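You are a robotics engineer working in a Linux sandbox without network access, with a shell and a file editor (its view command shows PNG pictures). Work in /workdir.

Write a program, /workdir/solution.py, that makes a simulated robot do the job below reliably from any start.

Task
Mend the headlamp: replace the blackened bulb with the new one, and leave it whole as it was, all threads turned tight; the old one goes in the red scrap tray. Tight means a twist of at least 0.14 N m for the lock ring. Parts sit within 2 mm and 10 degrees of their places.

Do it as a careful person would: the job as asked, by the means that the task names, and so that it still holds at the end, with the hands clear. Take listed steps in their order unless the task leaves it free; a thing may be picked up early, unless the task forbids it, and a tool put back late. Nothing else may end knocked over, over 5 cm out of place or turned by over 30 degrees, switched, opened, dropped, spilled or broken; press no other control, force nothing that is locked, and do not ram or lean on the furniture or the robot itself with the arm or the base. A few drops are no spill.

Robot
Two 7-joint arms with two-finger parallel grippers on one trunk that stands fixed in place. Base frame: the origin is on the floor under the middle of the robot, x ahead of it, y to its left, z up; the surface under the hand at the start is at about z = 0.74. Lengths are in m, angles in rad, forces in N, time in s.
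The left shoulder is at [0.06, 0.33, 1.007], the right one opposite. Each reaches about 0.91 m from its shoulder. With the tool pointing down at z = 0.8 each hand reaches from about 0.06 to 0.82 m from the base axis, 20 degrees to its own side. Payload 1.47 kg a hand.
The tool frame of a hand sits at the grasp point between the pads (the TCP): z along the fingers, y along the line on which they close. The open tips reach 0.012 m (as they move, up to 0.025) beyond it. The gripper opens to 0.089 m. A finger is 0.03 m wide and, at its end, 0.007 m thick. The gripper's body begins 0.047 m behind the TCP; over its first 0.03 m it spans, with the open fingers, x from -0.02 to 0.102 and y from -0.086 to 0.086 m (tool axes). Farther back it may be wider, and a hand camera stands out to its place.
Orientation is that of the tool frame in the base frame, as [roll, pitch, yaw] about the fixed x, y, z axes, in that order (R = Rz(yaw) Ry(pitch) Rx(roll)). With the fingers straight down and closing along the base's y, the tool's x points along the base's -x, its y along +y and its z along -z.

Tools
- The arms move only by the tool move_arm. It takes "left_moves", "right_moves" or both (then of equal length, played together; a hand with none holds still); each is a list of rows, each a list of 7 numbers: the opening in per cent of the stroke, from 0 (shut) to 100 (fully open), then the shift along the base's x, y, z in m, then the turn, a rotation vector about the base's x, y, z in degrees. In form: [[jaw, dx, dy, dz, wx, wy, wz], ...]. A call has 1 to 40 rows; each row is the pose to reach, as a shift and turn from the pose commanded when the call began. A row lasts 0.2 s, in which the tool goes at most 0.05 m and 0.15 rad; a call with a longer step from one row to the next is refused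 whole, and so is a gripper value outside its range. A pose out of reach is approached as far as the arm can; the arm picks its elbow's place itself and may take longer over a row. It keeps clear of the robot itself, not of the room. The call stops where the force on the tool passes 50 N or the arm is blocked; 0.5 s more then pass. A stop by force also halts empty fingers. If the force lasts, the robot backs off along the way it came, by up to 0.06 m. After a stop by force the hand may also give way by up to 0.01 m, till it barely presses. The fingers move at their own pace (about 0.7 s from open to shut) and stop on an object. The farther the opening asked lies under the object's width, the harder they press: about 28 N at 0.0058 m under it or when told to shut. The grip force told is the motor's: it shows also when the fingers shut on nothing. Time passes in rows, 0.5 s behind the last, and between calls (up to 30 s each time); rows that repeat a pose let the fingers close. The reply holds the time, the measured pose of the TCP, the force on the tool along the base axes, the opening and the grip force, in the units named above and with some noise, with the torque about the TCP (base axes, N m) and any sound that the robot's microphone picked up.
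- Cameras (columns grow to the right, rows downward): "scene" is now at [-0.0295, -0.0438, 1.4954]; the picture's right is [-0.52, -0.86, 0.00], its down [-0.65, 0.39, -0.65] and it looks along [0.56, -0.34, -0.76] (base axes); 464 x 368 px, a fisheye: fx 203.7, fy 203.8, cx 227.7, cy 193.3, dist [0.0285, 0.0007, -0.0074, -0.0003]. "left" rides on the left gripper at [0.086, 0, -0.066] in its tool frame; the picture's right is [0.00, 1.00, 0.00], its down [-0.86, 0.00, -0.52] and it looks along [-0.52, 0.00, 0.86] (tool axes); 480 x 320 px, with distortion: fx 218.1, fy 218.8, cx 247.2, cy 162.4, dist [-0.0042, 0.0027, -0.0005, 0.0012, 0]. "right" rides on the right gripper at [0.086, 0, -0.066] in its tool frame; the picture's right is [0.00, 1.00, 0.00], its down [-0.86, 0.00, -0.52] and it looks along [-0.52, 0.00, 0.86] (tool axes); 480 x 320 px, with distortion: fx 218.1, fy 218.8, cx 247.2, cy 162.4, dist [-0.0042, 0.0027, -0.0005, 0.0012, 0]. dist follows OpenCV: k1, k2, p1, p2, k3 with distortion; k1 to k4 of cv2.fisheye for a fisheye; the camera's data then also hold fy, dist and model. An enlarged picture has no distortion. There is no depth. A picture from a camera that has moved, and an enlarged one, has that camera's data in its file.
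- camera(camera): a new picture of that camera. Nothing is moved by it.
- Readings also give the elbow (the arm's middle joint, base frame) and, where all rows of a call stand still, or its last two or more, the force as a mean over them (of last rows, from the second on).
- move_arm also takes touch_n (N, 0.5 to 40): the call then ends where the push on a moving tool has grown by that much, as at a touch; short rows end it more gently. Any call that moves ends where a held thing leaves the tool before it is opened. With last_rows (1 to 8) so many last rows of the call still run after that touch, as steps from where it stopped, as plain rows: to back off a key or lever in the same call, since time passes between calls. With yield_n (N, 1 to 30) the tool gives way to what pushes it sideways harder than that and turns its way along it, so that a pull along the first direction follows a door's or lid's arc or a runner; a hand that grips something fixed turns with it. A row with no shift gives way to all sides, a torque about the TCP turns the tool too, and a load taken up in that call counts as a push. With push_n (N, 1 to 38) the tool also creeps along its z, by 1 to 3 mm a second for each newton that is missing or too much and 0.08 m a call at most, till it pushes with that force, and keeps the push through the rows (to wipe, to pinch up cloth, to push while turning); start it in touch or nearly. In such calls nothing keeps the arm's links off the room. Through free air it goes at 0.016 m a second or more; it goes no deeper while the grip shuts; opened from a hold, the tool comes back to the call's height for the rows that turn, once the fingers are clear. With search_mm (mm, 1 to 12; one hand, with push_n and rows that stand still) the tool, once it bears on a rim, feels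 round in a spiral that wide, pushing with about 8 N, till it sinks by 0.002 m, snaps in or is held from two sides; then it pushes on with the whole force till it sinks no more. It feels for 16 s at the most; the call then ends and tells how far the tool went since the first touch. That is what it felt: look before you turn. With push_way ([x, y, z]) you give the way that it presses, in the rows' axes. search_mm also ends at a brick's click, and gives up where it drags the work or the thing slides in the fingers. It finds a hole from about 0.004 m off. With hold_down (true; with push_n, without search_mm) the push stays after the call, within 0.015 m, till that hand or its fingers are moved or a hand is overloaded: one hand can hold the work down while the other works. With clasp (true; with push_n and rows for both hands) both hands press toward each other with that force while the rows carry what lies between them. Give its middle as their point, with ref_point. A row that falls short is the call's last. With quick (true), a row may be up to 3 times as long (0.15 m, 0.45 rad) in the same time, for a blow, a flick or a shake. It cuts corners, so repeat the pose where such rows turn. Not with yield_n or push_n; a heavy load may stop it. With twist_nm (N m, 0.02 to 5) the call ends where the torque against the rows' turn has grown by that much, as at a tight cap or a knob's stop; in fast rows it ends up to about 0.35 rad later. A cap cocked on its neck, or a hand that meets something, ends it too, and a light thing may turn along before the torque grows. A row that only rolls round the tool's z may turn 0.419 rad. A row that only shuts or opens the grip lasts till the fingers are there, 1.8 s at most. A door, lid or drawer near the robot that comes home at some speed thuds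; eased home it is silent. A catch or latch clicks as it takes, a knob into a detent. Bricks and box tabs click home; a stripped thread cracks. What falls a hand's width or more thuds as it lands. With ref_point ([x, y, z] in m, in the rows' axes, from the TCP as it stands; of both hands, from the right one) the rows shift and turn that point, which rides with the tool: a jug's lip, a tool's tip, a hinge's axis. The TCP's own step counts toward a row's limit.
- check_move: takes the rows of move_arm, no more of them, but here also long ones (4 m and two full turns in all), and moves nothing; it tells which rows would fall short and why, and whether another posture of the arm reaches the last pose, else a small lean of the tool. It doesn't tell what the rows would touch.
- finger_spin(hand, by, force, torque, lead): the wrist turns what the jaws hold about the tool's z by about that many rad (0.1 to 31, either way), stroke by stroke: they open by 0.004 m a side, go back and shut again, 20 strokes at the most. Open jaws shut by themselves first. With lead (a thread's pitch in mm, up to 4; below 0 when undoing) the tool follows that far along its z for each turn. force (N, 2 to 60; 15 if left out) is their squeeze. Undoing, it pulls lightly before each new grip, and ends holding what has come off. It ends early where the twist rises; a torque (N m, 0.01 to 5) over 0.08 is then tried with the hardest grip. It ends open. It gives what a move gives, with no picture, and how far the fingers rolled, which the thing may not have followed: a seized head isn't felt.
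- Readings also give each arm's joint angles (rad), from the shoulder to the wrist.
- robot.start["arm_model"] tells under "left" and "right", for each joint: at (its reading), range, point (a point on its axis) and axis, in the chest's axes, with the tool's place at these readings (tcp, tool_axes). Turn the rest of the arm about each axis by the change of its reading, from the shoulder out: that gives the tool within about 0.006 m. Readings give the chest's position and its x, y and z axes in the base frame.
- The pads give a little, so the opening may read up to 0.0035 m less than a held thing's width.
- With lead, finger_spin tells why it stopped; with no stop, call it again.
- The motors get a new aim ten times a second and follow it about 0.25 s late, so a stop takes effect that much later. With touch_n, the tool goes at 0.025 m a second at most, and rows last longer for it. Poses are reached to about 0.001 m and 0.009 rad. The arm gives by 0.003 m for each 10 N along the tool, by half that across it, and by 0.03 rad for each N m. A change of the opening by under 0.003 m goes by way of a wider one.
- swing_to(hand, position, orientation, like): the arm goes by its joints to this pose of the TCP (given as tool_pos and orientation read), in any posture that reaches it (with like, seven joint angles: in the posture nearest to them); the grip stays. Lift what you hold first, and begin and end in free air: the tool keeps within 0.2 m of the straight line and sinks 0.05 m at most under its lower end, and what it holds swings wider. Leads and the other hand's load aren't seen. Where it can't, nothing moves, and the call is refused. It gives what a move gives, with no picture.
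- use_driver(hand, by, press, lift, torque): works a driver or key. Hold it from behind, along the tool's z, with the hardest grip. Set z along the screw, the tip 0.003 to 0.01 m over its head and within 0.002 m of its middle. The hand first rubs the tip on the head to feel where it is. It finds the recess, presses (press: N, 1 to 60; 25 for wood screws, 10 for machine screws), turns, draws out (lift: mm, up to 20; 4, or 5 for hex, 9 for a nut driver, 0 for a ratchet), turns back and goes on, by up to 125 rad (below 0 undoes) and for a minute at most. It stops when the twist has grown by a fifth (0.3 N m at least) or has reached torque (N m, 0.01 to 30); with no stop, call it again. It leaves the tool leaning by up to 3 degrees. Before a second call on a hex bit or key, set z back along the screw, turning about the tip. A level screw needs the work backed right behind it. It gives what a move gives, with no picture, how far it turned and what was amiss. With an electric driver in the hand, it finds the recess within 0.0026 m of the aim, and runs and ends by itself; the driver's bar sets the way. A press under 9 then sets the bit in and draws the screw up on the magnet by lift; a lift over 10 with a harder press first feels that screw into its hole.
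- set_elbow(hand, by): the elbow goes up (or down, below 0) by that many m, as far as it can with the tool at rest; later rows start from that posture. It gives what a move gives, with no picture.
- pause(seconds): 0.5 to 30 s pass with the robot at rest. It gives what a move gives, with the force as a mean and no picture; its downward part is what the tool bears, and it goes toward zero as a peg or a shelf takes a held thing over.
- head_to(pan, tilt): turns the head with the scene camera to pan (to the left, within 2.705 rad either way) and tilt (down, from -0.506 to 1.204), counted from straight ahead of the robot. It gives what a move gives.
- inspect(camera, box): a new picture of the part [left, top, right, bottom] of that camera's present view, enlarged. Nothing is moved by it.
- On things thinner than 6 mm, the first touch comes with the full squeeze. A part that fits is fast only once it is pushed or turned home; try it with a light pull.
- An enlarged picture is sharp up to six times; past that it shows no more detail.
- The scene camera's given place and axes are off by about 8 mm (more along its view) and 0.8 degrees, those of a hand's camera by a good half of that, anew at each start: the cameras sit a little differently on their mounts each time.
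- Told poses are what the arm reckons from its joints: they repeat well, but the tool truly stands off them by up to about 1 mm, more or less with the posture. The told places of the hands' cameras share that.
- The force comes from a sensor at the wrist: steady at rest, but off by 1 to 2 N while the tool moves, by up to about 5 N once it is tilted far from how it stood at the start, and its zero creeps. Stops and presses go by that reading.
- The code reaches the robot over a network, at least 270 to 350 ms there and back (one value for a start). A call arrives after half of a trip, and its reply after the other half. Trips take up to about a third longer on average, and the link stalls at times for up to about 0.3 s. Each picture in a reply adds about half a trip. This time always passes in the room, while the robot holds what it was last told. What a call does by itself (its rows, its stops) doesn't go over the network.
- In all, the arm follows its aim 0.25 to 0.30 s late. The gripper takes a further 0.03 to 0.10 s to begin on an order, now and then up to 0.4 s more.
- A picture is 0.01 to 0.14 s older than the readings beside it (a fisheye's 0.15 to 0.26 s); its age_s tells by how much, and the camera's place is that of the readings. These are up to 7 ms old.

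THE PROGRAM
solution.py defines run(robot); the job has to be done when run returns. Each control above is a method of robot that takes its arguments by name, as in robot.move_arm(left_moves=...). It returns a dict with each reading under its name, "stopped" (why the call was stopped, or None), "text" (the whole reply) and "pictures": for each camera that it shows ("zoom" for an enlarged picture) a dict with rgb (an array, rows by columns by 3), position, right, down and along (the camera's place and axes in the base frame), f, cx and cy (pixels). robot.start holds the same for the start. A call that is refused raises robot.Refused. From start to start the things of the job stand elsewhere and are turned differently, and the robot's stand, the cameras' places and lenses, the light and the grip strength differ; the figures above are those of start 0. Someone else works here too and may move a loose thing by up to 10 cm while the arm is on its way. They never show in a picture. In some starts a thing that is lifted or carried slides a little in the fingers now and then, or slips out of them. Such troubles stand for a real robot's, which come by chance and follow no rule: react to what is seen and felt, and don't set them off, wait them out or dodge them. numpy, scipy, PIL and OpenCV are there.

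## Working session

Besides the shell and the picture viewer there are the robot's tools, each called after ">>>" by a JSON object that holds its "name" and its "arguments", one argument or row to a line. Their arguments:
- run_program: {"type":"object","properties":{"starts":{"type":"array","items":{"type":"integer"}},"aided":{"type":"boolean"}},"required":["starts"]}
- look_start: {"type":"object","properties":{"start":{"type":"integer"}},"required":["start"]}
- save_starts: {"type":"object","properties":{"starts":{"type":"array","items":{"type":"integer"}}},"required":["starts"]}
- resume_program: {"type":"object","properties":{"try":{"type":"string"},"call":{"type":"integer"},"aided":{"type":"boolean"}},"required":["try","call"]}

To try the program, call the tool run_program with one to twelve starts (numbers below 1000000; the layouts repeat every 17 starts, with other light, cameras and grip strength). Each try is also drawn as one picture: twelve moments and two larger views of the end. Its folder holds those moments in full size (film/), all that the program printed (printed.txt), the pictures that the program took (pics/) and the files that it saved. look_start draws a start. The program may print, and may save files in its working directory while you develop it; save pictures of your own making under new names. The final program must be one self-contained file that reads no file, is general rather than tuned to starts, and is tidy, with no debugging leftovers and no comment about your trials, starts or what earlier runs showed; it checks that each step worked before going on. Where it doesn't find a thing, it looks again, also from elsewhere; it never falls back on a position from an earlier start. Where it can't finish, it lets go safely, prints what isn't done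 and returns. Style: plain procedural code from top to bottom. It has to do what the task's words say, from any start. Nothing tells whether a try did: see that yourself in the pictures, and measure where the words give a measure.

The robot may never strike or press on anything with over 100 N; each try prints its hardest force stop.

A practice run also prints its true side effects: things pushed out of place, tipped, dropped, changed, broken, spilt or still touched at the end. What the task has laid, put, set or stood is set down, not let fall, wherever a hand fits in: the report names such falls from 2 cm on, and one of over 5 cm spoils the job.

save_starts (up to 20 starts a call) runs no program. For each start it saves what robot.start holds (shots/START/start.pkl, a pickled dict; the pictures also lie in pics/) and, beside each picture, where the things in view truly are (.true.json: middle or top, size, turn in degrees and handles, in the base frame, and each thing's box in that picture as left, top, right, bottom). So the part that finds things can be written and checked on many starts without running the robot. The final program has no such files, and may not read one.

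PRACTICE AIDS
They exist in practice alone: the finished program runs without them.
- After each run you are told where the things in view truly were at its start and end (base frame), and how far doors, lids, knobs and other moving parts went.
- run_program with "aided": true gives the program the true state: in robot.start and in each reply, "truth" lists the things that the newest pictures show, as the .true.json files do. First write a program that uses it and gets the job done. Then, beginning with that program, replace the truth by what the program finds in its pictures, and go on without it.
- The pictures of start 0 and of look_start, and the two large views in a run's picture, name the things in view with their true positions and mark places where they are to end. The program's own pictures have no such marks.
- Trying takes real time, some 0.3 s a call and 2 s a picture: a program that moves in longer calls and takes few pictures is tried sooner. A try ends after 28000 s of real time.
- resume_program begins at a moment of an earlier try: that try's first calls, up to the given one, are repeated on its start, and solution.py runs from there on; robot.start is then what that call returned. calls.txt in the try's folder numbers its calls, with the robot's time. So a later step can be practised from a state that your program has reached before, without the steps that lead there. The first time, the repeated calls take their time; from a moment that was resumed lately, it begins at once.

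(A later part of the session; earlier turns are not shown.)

View /tmp/m.png

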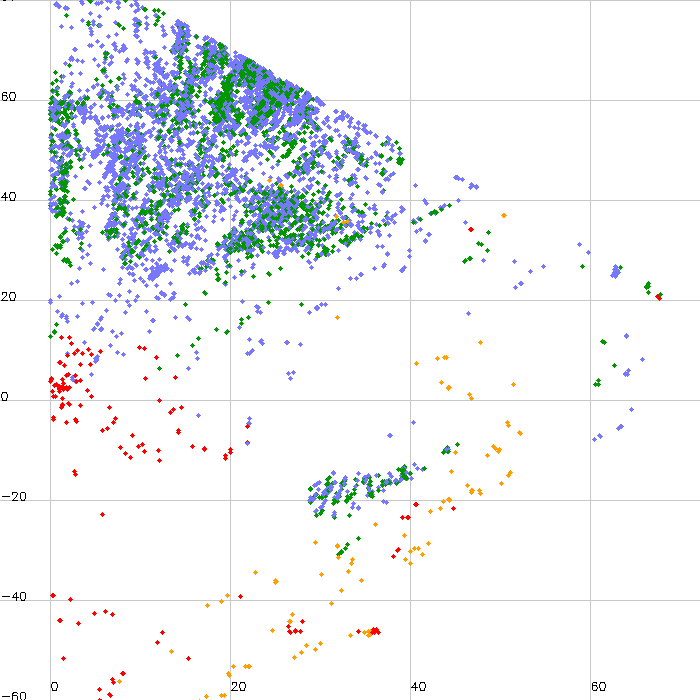

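```bash
cd /workdir; wc -l src/*; cat src/a_head.py src/b_arm.py
```

```text
  114 src/a_head.py
  106 src/b_arm.py
   65 src/c_see.py
  235 src/d_fit.py
  424 src/e_find.py
  496 src/f_work.py
 1440 total
"""Replace the blackened bulb of a headlamp.

The boot is pulled off, the lock ring undone and the old bulb laid in the tray; the new bulb is
seated in its slots, the ring turned tight and the boot pushed home. Parts are located by fitting
their shapes to the edges in the pictures. Poses are 4 x 4 matrices in metres, angles in degrees.
"""
from functools import lru_cache
from itertools import product

import cv2
import numpy as np
from scipy.spatial import cKDTree
from scipy.spatial.transform import Rotation

MM = 0.001
TABLE = 0.74
LAMP_HEIGHT = 0.145
PITCH = 2.4 * MM
THREAD = 532
TIGHT = 0.19

SIDE = {"left": 1, "right": -1}
SHOULDER = {"left": np.array([0.06, 0.33, 1.007]), "right": np.array([0.06, -0.33, 1.007])}
USUAL_POSTURE = [-0.46, 0.2, 0.0, 1.8, 0.0, 1.6, -2.36]
STROKE = 0.0888
MAX_STRETCH = 0.635
HOVER = 0.058
STAND_OFF = 0.04
PLAY = 0.016
SLANTS = [0] + [way * slant for slant in (8, 16, 25, 35, 45, 55, 65, 75, 85, 95) for way in (1, -1)]

robot = None
state = {}
things = {}


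class Setback(Exception):
    """A step went wrong, and may be tried again."""


class GiveUp(Exception):
    """The job cannot be carried on."""


# ---------------------------------------------------------------- geometry

def shift(x=0.0, y=0.0, z=0.0):
    pose = np.eye(4)
    pose[:3, 3] = x, y, z
    return pose


def turn(x=0.0, y=0.0, z=0.0):
    """Pose that turns by the rotation vector (x, y, z)."""
    pose = np.eye(4)
    pose[:3, :3] = Rotation.from_rotvec([x, y, z], degrees=True).as_matrix()
    return pose


def inverse(pose):
    return np.linalg.inv(pose)


def place(pose):
    return pose[:3, 3].copy()


def apply(pose, points):
    return np.asarray(points) @ pose[:3, :3].T + pose[:3, 3]


def rotation_vector(pose):
    return Rotation.from_matrix(pose[:3, :3]).as_rotvec(degrees=True)


def bearing(vector):
    return np.degrees(np.arctan2(vector[1], vector[0]))


def wrap(angle):
    return (angle + 180) % 360 - 180


def tilt(pose):
    return np.degrees(np.arccos(np.clip(pose[2, 2], -1, 1)))


def length(vectors):
    return np.linalg.norm(vectors, axis=-1)


def grid(*axes):
    return np.stack(np.meshgrid(*axes, indexing="ij"), -1).reshape(-1, len(axes))


def span(half, step):
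    count = int(round(half / step))
    return np.arange(-count, count + 1) * step


def lean(towards, angle):
    """Turn that tips the vertical by the angle towards a bearing."""
    return turn(z=towards) @ turn(y=angle) @ turn(z=-towards)


def lean_and_yaw(pose):
    """Split an orientation into a lean of its z axis (a rotation vector) after a yaw."""
    leaning = lean(bearing(pose[:3, 2]), tilt(pose))
    return rotation_vector(leaning), bearing((leaning.T @ pose)[:3, 0])


FINGERS_DOWN = turn(y=180)


# ---------------------------------------------------------------- arms

def tool(hand):
    reply = state["reply"]
    pose = shift(*reply[hand + "_tool_pos"])
    pose[:3, :3] = Rotation.from_euler("xyz", reply[hand + "_orientation"]).as_matrix()
    return pose


def reading(hand, name):
    return np.array(state["reply"][hand + "_" + name])


def joint(hand, number):
    return np.degrees(reading(hand, "joint angles")[number - 1])


def finger_reach(width):
    """How far the finger tips stand beyond the TCP at this opening."""
    return np.sqrt(0.055 ** 2 - (width / 2 - 0.009) ** 2) - 0.030


def wrist_point(hand, pose):
    along = pose[:3, 2]
    point = place(pose) - 0.247 * along
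    outward = point - SHOULDER[hand]
    outward -= (outward @ along) * along
    return point - 0.076 * outward / length(outward)


def stretch(hand, pose):
    return length(wrist_point(hand, pose) - SHOULDER[hand])


def overbent(hand, pose):
    """How far the hand is bent up past the line of the forearm, with the elbow high; the wrist may flip there."""
    reach = wrist_point(hand, pose) - SHOULDER[hand]
    at_wrist = np.arccos(min(1.0, (reach @ reach + 0.351 ** 2 - 0.298 ** 2) / (2 * 0.351 * length(reach))))
    forearm = lean(bearing(reach), np.degrees(np.arccos(reach[2] / length(reach)) + at_wrist) + 12.6)
    return max(0.0, np.degrees(np.arcsin(-pose[:3, 2] @ forearm[:3, 0])))


def flipped(hand):
    return abs(joint(hand, 5)) > 90 and joint(hand, 6) < 0


def roll(hand, pose):
    """The hand's roll, 0 to 360; the last joint has its stops where the camera faces the shoulder."""
    yaw = lean_and_yaw(pose @ FINGERS_DOWN)[1]
    return SIDE[hand] * (yaw - bearing(place(pose) - SHOULDER[hand])) % 360


def in_reach(hand, pose, spare=0.0):
    margin = 18 + 0.4 * tilt(pose @ FINGERS_DOWN)
    return stretch(hand, pose) < MAX_STRETCH + spare and margin < roll(hand, pose) < 360 - margin


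def hand_pose(hand, point, rolled, leaning=0.0):
    """Tool pose at a point, with this roll, and the wrist leaning back towards the shoulder."""
    outward = bearing(point - SHOULDER[hand])
    return shift(*point) @ lean(outward, -leaning) @ turn(z=outward + SIDE[hand] * rolled) @ FINGERS_DOWN


def between(hand, start, goal, step, last_joint=None):
    """Poses on the straight way from start to goal, rolling the way that avoids the last joint's stops."""
    last_joint = roll(hand, start) - 180 if last_joint is None else last_joint
    rolling = roll(hand, goal) - roll(hand, start)
    rolling -= 360 * round((last_joint + rolling + 180 - roll(hand, goal)) / 360)
    swinging = wrap(bearing(place(goal) - SHOULDER[hand]) - bearing(place(start) - SHOULDER[hand]))
    yawing = SIDE[hand] * rolling + swinging
    lean_0, yaw_0 = lean_and_yaw(start @ FINGERS_DOWN)
    leaning = lean_and_yaw(goal @ FINGERS_DOWN)[0] - lean_0
    way = place(goal) - place(start)
    count = int(max(length(way) / step, (length(leaning) + abs(yawing)) / 7)) + 1
    return [shift(*place(start) + part * way) @ turn(*lean_0 + part * leaning) @ turn(z=yaw_0 + part * yawing)
            @ FINGERS_DOWN for part in np.arange(1, count + 1) / count]


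def play(hand, poses, **options):
    """Move through the poses with the present opening. Returns why the arm stopped short, if it did."""
    opening = float(np.clip(100 * state["opening"][hand] / STROKE, 0, 100))
    start = tool(hand)
    for first in range(0, len(poses), 40):
        part = poses[first:first + 40]
        rows = [[opening, *(place(pose) - place(start)).tolist(), *rotation_vector(pose @ inverse(start)).tolist()]
                for pose in part]
        state["reply"] = robot.move_arm(**{hand + "_moves": rows}, **options)
        if state["held"] and reading(hand, "width") < PARTS[state["held"]]["width"] - 6 * MM:
            name, state["held"] = state["held"], None
            things[name] = tool(hand) @ state["in hand"]
            state["bulb has fallen"] |= SHAPES[name] is BULB
            raise Setback(f"the {name} has slipped out of the fingers")
        if state["reply"]["stopped"]:
            return state["reply"]["stopped"]
        start = part[-1]
    return None


def move(hand, goal, step=0.03, **options):
    poses = between(hand, tool(hand), goal, step, joint(hand, 7))
    return play(hand, poses + poses[-1:] * 2, **options)


def set_opening(hand, width):
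    state["opening"][hand] = width
    play(hand, [tool(hand)] * 2)
```

```bash
cd /workdir; cat src/f_work.py
```

```text
# ---------------------------------------------------------------- planning a grip

def grip(width, floor, slant=0):
    """Tool pose in a part's frame, slanted about the closing line, with the fingers 2 mm over a floor."""
    beyond = np.sign(slant) * min(8, 15.5 * (1 - np.cos(np.radians(slant)))) * MM
    tips = shift(x=-beyond) @ turn(y=slant) @ FINGERS_DOWN
    lowest = apply(tips, grid([-15.5 * MM, 15.5 * MM], [0], [-28 * MM, 0]))[:, 2].min()
    return shift(z=floor + 2 * MM - lowest) @ tips @ shift(z=-finger_reach(width))


def grips(name):
    """The ways to hold a part, as cost, grip and width.

    At need a round part is held aslant or from its underside, and a bulb by its flange.
    """
    usual = [(0, 0, PARTS[name]["width"], PARTS[name]["floor"])]
    at_need = {"boot": [(100, 180, 63 * MM, -27 * MM)], "ring": [(100, 180, 55 * MM, 0.0)]}.get(
        name, [(100, 0, 34 * MM, -19 * MM), (200, 0, 34 * MM, -26 * MM)])
    aslant = 0 if SHAPES[name] is BULB else 100
    return [(cost + aslant * (slant != 0) + 0.3 * abs(slant), turn(y=side) @ grip(width, floor, slant), width)
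            for cost, side, width, floor in usual + at_need for slant in SLANTS]


def room(name, pose, opening):
    """How far the hand at this pose and opening is from everything but the part."""
    return clearance(apply(pose, gripper(round(opening / MM))["points"]), but=[name])


def opening_for(name, pose, width):
    """The opening with which to take or leave a part: a narrow one where room is scarce."""
    return width + (PLAY if room(name, pose, width + PLAY) > 1 * MM else PLAY / 2)


def effort(hand, name, pose, width):
    """How awkward it is to take or leave the part with the tool at this pose; infinite if it cannot be done."""
    leaning = tilt(pose @ FINGERS_DOWN)
    if leaning > 58 or not in_reach(hand, pose):
        return np.inf
    above, back = shift(z=HOVER) @ pose, pose @ shift(z=-STAND_OFF)
    if not all(in_reach(hand, other, 7 * MM) for other in (above, back)):
        return np.inf
    if any(near(other, unreached, 0.03, 20) for other in (above, back) for unreached in state["unreached"]):
        return np.inf
    gaps = [room(name, other, opening) for opening in (width, width + PLAY / 2, width + PLAY) for other in (pose, above)]
    if min(gaps[:4]) < 0.5 * MM:
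        return np.inf
    return (0.3 * leaning + 2 * max(0, 12 - min(gaps) / MM) + 0.02 * abs(roll(hand, pose) - 150)
            + 3 * max(0, overbent(hand, above) - 22))


def plan(name, goals, exact=None):
    """Choose a hand, a hold (a grip with its width) and a goal for a part.

    The goals are pairs of cost and pose, and leave the part's turn about its own axis open. An exact
    goal fixes that too, and is taken if it can be done easily. A round part goes on the lamp only when
    it is held from straight above.
    """
    sunk = TABLE - apply(things[name], SHAPES[name]["points"])[:, 2].min()
    start = shift(z=max(0.0, sunk)) @ things[name]
    least, best = np.inf, None
    for (own_cost, held, width), hand in product(grips(name), SIDE):
        if own_cost > least:
            continue
        tools = {angle: start @ turn(z=angle) @ held for angle in range(0, 360, 10)}
        taking = {angle: own_cost + effort(hand, name, pose, width) for angle, pose in tools.items()}
        easiest = min(taking, key=taking.get)
        choices = [(easiest, cost, goal @ turn(z=-easiest)) for cost, goal in goals]
        choices += [(angle, 0, exact) for angle in taking if exact is not None]
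        fits_lamp = SHAPES[name] is BULB or own_cost == 0
        for angle, cost, goal in choices:
            if cost + taking[angle] < least and (fits_lamp or off_lamp(goal)):
                cost += taking[angle] + 1.1 * effort(hand, name, goal @ turn(z=angle) @ held, width)
                if cost < least:
                    least, best = cost, (hand, (inverse(things[name]) @ tools[angle], width), goal)
    if best is None:
        raise Setback(f"there is no way to take hold of the {name}")
    return best


def resting(name, point, leaning):
    """Poses with the part's middle over a point on a level surface, leaning by this much in all directions."""
    for angle, towards in product({leaning, -leaning}, range(0, 360, 20)):
        pose = turn(z=towards) @ turn(y=angle)
        points = apply(pose, SHAPES[name]["points"])
        low, high = points.min(0), points.max(0)
        yield shift(*point - np.r_[(low + high)[:2] / 2, low[2]]) @ pose


def free_place(name):
    """A bare place on the table near the lamp, well away from everything else."""
    lamp = place(things["lamp"])
    points = grid(np.arange(0.38, 0.62, 0.01), span(0.35, 0.01), [TABLE])
    room = [area.query(points[:, :2])[0] / 0.09 for area, _ in state["clutter"]]
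    room += [length((points - place(pose))[:, :2]) / {"lamp": 0.2, "tray": 0.17}.get(other, 0.14)
             for other, pose in things.items() if other != name]
    from_shoulder = length(points - SHOULDER[nearer_hand(lamp)])
    return points[(3 * np.minimum(np.min(room, 0), 1) - length(points - lamp) - 2 * np.maximum(from_shoulder, 0.66)).argmax()]


def parking(name, cost=0):
    """Goals on the bare table. A bulb lies down; a round part stands upright, or else on its side.

    What lies is best left with its top towards a shoulder, as it can then be set upright.
    """
    point = free_place(name)
    inward = bearing(SHOULDER[nearer_hand(point)] - point)
    leanings = (79, 50, 0) if SHAPES[name] is BULB else (0, 90)
    return [(cost + 300 * rank + 0.3 * (leaning > 0) * abs(wrap(bearing(goal[:3, 2]) - inward)), goal)
            for rank, leaning in enumerate(leanings) for goal in resting(name, point, leaning)]


def on_lamp(name, cost):
    return [(cost, home(name) @ turn(z=angle)) for angle in range(0, 360, 10)]


# ---------------------------------------------------------------- handling

def close_on(hand, name, width):
    set_opening(hand, 0.0)
    if abs(reading(hand, "width") - width) > 5 * MM:
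        raise Setback(f"the fingers did not close on the {name}")
    state["held"], state["in hand"] = name, inverse(tool(hand)) @ things[name]


def grasp(hand, name, hold):
    """Take hold of a part, after a last look from close by."""
    held, width = hold
    use_hand(hand)
    set_opening(hand, opening_for(name, things[name] @ held, width))
    travel(hand, things[name] @ held @ shift(z=-STAND_OFF))
    state["seen"].discard(name)
    pose, support = glance(hand, name, [things[name]], 5 * MM, [3, 3, 0.1, 0.3, 0.3, 1])
    if support < PARTS[name]["support"] or not near(pose, things[name], 6 * MM, 5):
        raise Setback(f"the {name} is no longer where it was")
    things[name] = pose
    move(hand, pose @ held @ shift(z=-STAND_OFF))
    if move(hand, pose @ held, step=0.008, touch_n=8):
        state["unreached"].append(pose @ held @ shift(z=-STAND_OFF))
        raise Setback(f"the fingers met something on their way to the {name}")
    move(hand, pose @ held)
    close_on(hand, name, width)


def lift(hand, force):
    """Draw the held part straight up, pulling no harder than this. Returns whether it came."""
    top = shift(z=HOVER) @ tool(hand)
    if move(hand, shift(z=0.012) @ tool(hand), step=0.002, touch_n=force):
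        return False
    move(hand, top, step=0.015)
    return True


def pick_up(hand, name, hold):
    grasp(hand, name, hold)
    if not lift(hand, 20):
        release(hand)
        raise Setback(f"the {name} is stuck")


def measure_in_hand(hand):
    """See how the held part sits in the fingers, as it may have slid."""
    name = state["held"]
    guesses = [shift(z=-slid * MM) @ tool(hand) @ state["in hand"] for slid in (0, 3, 6, 9)]
    pose, support = glance(hand, name, guesses, 6 * MM, [5, 5, 5, 6, 6, 6])
    if support > PARTS[name]["support"]:
        state["in hand"] = inverse(tool(hand)) @ pose


def tool_for(goal, height=0.0):
    return shift(z=height) @ goal @ inverse(state["in hand"])


def hover_over(hand, goal):
    travel(hand, tool_for(goal, HOVER))
    measure_in_hand(hand)


def lower(hand, goal, force=3):
    """Bring the held part down on its goal till it touches. Returns how far above the goal it then is."""
    move(hand, tool_for(goal, HOVER - 0.004))
    if not move(hand, tool_for(goal, 0.015), step=0.006, touch_n=force + 2):
        move(hand, tool_for(goal, 0.015))
        move(hand, tool_for(goal, -0.01), step=0.001, touch_n=force)
    return height_over(hand, goal)


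def height_over(hand, goal):
    return (tool(hand) @ state["in hand"] - goal)[2, 3]


def feel_in(hand, force, search_mm):
    """Press the held part down while feeling round for its opening, then ease off."""
    play(hand, [tool(hand)] * 5, push_n=force, push_way=[0, 0, -1], search_mm=search_mm)
    bear(hand, 1)


def bear(hand, force):
    """Sink or rise in small steps till the hand presses down with this force, or pulls if it is below 0."""
    for _ in range(10):
        excess = reading(hand, "contact_force")[2] - force
        if abs(excess) < 0.8:
            return True
        play(hand, [shift(z=0.3 * MM * excess) @ tool(hand)] * 3)
    return False


def release(hand):
    """Let go, and draw the fingers back."""
    name, state["held"] = state["held"], None
    things[name] = tool(hand) @ state["in hand"]
    set_opening(hand, opening_for(name, tool(hand), float(reading(hand, "width"))))
    move(hand, tool(hand) @ shift(z=-STAND_OFF), step=0.01)


def back_off(hand, goal, trouble):
    move(hand, tool_for(goal, HOVER), step=0.01)
    raise Setback(trouble)


def set_down(hand, goal):
    hover_over(hand, goal)
    if lower(hand, goal) > 12 * MM:
        state["clutter"].append((cKDTree([goal[:2, 3]]), TABLE + 0.05))
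        back_off(hand, goal, f"something is in the way of the {state['held']}")
    release(hand)


def recover(hand):
    """After a setback: put down what is still held, and bring the hand up into free air."""
    name, width = state["held"], float(reading(hand, "width"))
    if name == "ring" and on_neck(tool(hand) @ state["in hand"]):
        release(hand)
    elif name:
        square = turn(z=90 - bearing(state["in hand"][1]))
        choices = [(cost + effort(hand, name, tool_for(goal @ square), width), -tilt(tool_for(goal @ square)), goal)
                   for cost, goal in parking(name)]
        set_down(hand, min(choices, key=lambda choice: choice[:2])[2] @ square)
    elif state["opening"][hand] == 0:
        set_opening(hand, width + PLAY)
    move(hand, tool(hand) @ shift(z=-0.03), step=0.01)
    state["upset"] = False


# ---------------------------------------------------------------- turning the ring

def on_neck(ring):
    error = inverse(home("ring")) @ ring
    return length(error[:2, 3]) < 5 * MM and error[2, 3] < 14 * MM and tilt(error) < 15


def twist(hand, angle, step, lead=0.0, **options):
    """Turn the held part about the upright through its middle, anticlockwise from above, rising by the lead."""
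    middle = shift(*place(tool(hand) @ state["in hand"]))
    angles = np.linspace(0, angle, int(abs(angle) / step) + 2)[1:]
    return play(hand, [shift(z=lead * part / 360) @ middle @ turn(z=part) @ inverse(middle) @ tool(hand)
                       for part in angles], **options)


def room_to_turn(hand, way):
    """How far the hand can still turn anticlockwise (way 1) or clockwise (way -1)."""
    return max(0.0, 158 - way * SIDE[hand] * joint(hand, 7))


def wind_back(hand, way):
    """Open, turn back as far as the wrist goes, and grip the ring squarely for a stroke this way."""
    ring, width = tool(hand) @ state["in hand"], PARTS["ring"]["width"]
    middle = shift(*things["lamp"][:2, 3], ring[2, 3])
    things["ring"], state["held"] = middle @ turn(z=lean_and_yaw(ring)[1]), None
    set_opening(hand, width + PLAY)
    twist(hand, -way * room_to_turn(hand, -way), 8)
    move(hand, middle @ turn(z=lean_and_yaw(tool(hand) @ FINGERS_DOWN)[1]) @ grip(width, PARTS["ring"]["floor"]))
    close_on(hand, "ring", width)


def unscrew(hand):
    """Undo the held ring till a light pull lifts it off."""
    for _ in range(5):
        if room_to_turn(hand, 1) < 250:
            wind_back(hand, 1)
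        twist(hand, room_to_turn(hand, 1), 8, PITCH)
        gripping = tool(hand)
        if lift(hand, 5):
            return
        move(hand, gripping)
    raise Setback("the ring does not come off")


def twist_felt(hand):
    """The torque on the hand about the upright, as the mean of the last reading and a new one."""
    last = reading(hand, "wrist_torque")[2]
    state["reply"] = robot.pause(seconds=0.5)
    return (last + reading(hand, "wrist_torque")[2]) / 2


def snug(hand, zero):
    """Turn the held ring on in small steps till it is tight or runs free again. Returns the twist."""
    if room_to_turn(hand, -1) < 30:
        wind_back(hand, -1)
    for step in range(10):
        twist(hand, -3, 1)
        felt = twist_felt(hand) - zero
        if felt >= TIGHT or step > 1 and felt < 0.06:
            break
    return felt


def tighten(hand, zero):
    """Screw the held ring down. It clamps only if it also resists being turned back."""
    for _ in range(8):
        if room_to_turn(hand, -1) < 40:
            wind_back(hand, -1)
        if twist(hand, -room_to_turn(hand, -1), 5, push_n=4, twist_nm=0.08) and snug(hand, zero) >= TIGHT:
            twist(hand, 4, 1)
            if zero - twist_felt(hand) > 0.1:
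                return snug(hand, zero)
            state["thread"] -= 100
            unscrew(hand)
            raise Setback("the ring has stopped without clamping")
    raise Setback("the ring does not get tight")


# ---------------------------------------------------------------- the steps of the job

def seated(name):
    error = inverse(home(name)) @ things[name]
    return length(error[:2, 3]) < 3 * MM and error[2, 3] < 1.9 * MM and tilt(error) < 5


def place_lamp(name):
    """Take the lamp's pose from a part that sits in it."""
    part = things[name]
    things["lamp"] = things["socket"] = shift(*place(part)) @ turn(z=lean_and_yaw(part)[1]) @ inverse(SEAT[name])


def put_aside(name):
    """Take the boot or the ring from where it is, and stand it on the table."""
    hand, hold, goal = plan(name, parking(name))
    if name == "ring" and on_neck(things["ring"]):
        grasp(hand, name, hold)
        unscrew(hand)
    else:
        pick_up(hand, name, hold)
    set_down(hand, goal)


def in_tray():
    """Look at the tray from close by, and tell whether the old bulb lies in it."""
    look_at_tray()
    x, y, z = apply(inverse(things["tray"]) @ things["old bulb"], [0, 0, -0.01])
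    return abs(x) < 0.06 and abs(y) < 0.045 and z < 0.035


def scrap_old_bulb():
    goals = [(78 - leaning, goal) for leaning in (78, 64, 50, 30)
             for goal in resting("old bulb", place(things["tray"]), leaning)]
    hand, hold, goal = plan("old bulb", goals + parking("old bulb", 150))
    pick_up(hand, "old bulb", hold)
    set_down(hand, goal)


def fit_new_bulb():
    """Seat the bulb in its slots; where one grip cannot do that, bring it to where the next one can."""
    hand, hold, goal = plan("new bulb", on_lamp("new bulb", 40) + parking("new bulb", 150), home("new bulb"))
    pick_up(hand, "new bulb", hold)
    if off_lamp(goal):
        return set_down(hand, goal)
    aligned = near(goal, home("new bulb"), 0.01, 3)
    hover_over(hand, goal)
    socket, support = glance(hand, "socket", [things["lamp"]], 4 * MM, [3, 3, 0.3, 0.02, 0.02, 3])
    if support > 0.3:
        goal = socket @ inverse(things["lamp"]) @ goal
    if lower(hand, goal, 5) > 14 * MM:
        back_off(hand, goal, "the new bulb has missed the socket")
    measure_in_hand(hand)
    for angle in (0, 2.5, -5):
        if aligned and height_over(hand, goal) > 1.8 * MM:
            twist(hand, angle, 1, twist_nm=0.05)
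            feel_in(hand, 8, 2)
    release(hand)


def fit_ring():
    """Start the ring on its thread so that it ends as it sat, and turn it tight."""
    hand, hold, goal = plan("ring", on_lamp("ring", 60) + parking("ring", 150), home("ring") @ turn(z=state["thread"]))
    if state["twist"] or off_lamp(goal):
        state["twist"] = 0.0
        return put_aside("ring")
    if on_neck(things["ring"]):
        grasp(hand, "ring", hold)
        zero = twist_felt(hand)
    else:
        pick_up(hand, "ring", hold)
        hover_over(hand, goal)
        zero = twist_felt(hand)
        if lower(hand, goal, 4) > 6 * MM:
            feel_in(hand, 6, 3)
        if height_over(hand, goal) > 13 * MM:
            back_off(hand, goal, "the ring has missed the neck")
    state["twist"] = tighten(hand, zero)
    release(hand)


def fit_boot():
    """Push the boot home, and try it with a light pull."""
    hand, hold, goal = plan("boot", on_lamp("boot", 20) + parking("boot", 150), home("boot"))
    if off_lamp(goal):
        return put_aside("boot")
    pick_up(hand, "boot", hold)
    hover_over(hand, goal)
    if lower(hand, goal, 4) > 4 * MM:
        feel_in(hand, 10, 4)
    bear(hand, 10)
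    if not bear(hand, -2.5):
        back_off(hand, goal, "the boot does not stay on")
    bear(hand, 1)
    state["boot fast"] = True
    release(hand)


def work_on(name, step=None, done=lambda: True):
    """Repeat a step till a look at the part shows that it is done."""
    for _ in range(10):
        try:
            if state["upset"]:
                recover(state["hand"])
            if name not in state["seen"]:
                find(name)
            if done():
                return
            step()
        except (Setback, robot.Refused) as setback:
            print("Setback:", setback)
            state["upset"] = True
            state["seen"].discard(name)
    raise GiveUp(f"too many setbacks with the {name}")


def mend_lamp(undone):
    """Do the job, striking each step off the list once it is seen to be done."""
    survey()
    work_on("boot")
    place_lamp("boot")
    note_clutter()
    things["boot"] = home("boot")
    work_on("new bulb")

    work_on("boot", lambda: put_aside("boot"), lambda: off_lamp(things["boot"]))
    things["ring"] = home("ring")
    state["seen"].add("ring")
    work_on("ring", lambda: put_aside("ring"), lambda: off_lamp(things["ring"]))

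    things["old bulb"] = home("old bulb")
    work_on("old bulb")
    if off_lamp(things["old bulb"]) or tilt(things["old bulb"]) > 10:
        raise GiveUp("the old bulb is not in its socket")
    place_lamp("old bulb")
    work_on("old bulb", scrap_old_bulb, in_tray)
    undone.pop(0)

    work_on("new bulb", fit_new_bulb, lambda: seated("new bulb"))
    undone.pop(0)
    work_on("ring", fit_ring, lambda: state["twist"] >= TIGHT and seated("ring"))
    undone.pop(0)
    work_on("boot", fit_boot, lambda: state["boot fast"] and seated("boot"))
    undone.pop(0)


def stand_clear():
    """Put down whatever is still held, and take both hands away from the work."""
    for _ in range(3):
        try:
            if state["held"] or state["upset"]:
                recover(state["hand"])
            return rest_both()
        except (Setback, robot.Refused) as setback:
            print("Setback:", setback)


def run(robot_to_use):
    global robot
    robot = robot_to_use
    things.clear()
    state.clear()
    state.update({"reply": robot.start, "lens": dict(robot.start["pictures"]), "calibrated": set(),
                  "hand": "left", "opening": dict.fromkeys(SIDE, STROKE), "held": None, "upset": False,
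                  "seen": set(), "bulb has fallen": False, "clutter": [], "unreached": [], "thread": THREAD, "twist": 0.0, "boot fast": False})
    state["mount"] = {hand: inverse(tool(hand)) @ told_camera(state["lens"][hand]) for hand in SIDE}
    undone = ["old bulb into the tray", "new bulb into the socket", "lock ring on and tight", "boot on"]
    try:
        mend_lamp(undone)
        print(f"The lamp is mended; the lock ring was turned to {state['twist']:.2f} N m.")
    except (GiveUp, Setback, robot.Refused) as reason:
        print(f"Stopped, as {reason}. Not done: {', '.join(undone)}.")
    stand_clear()
```

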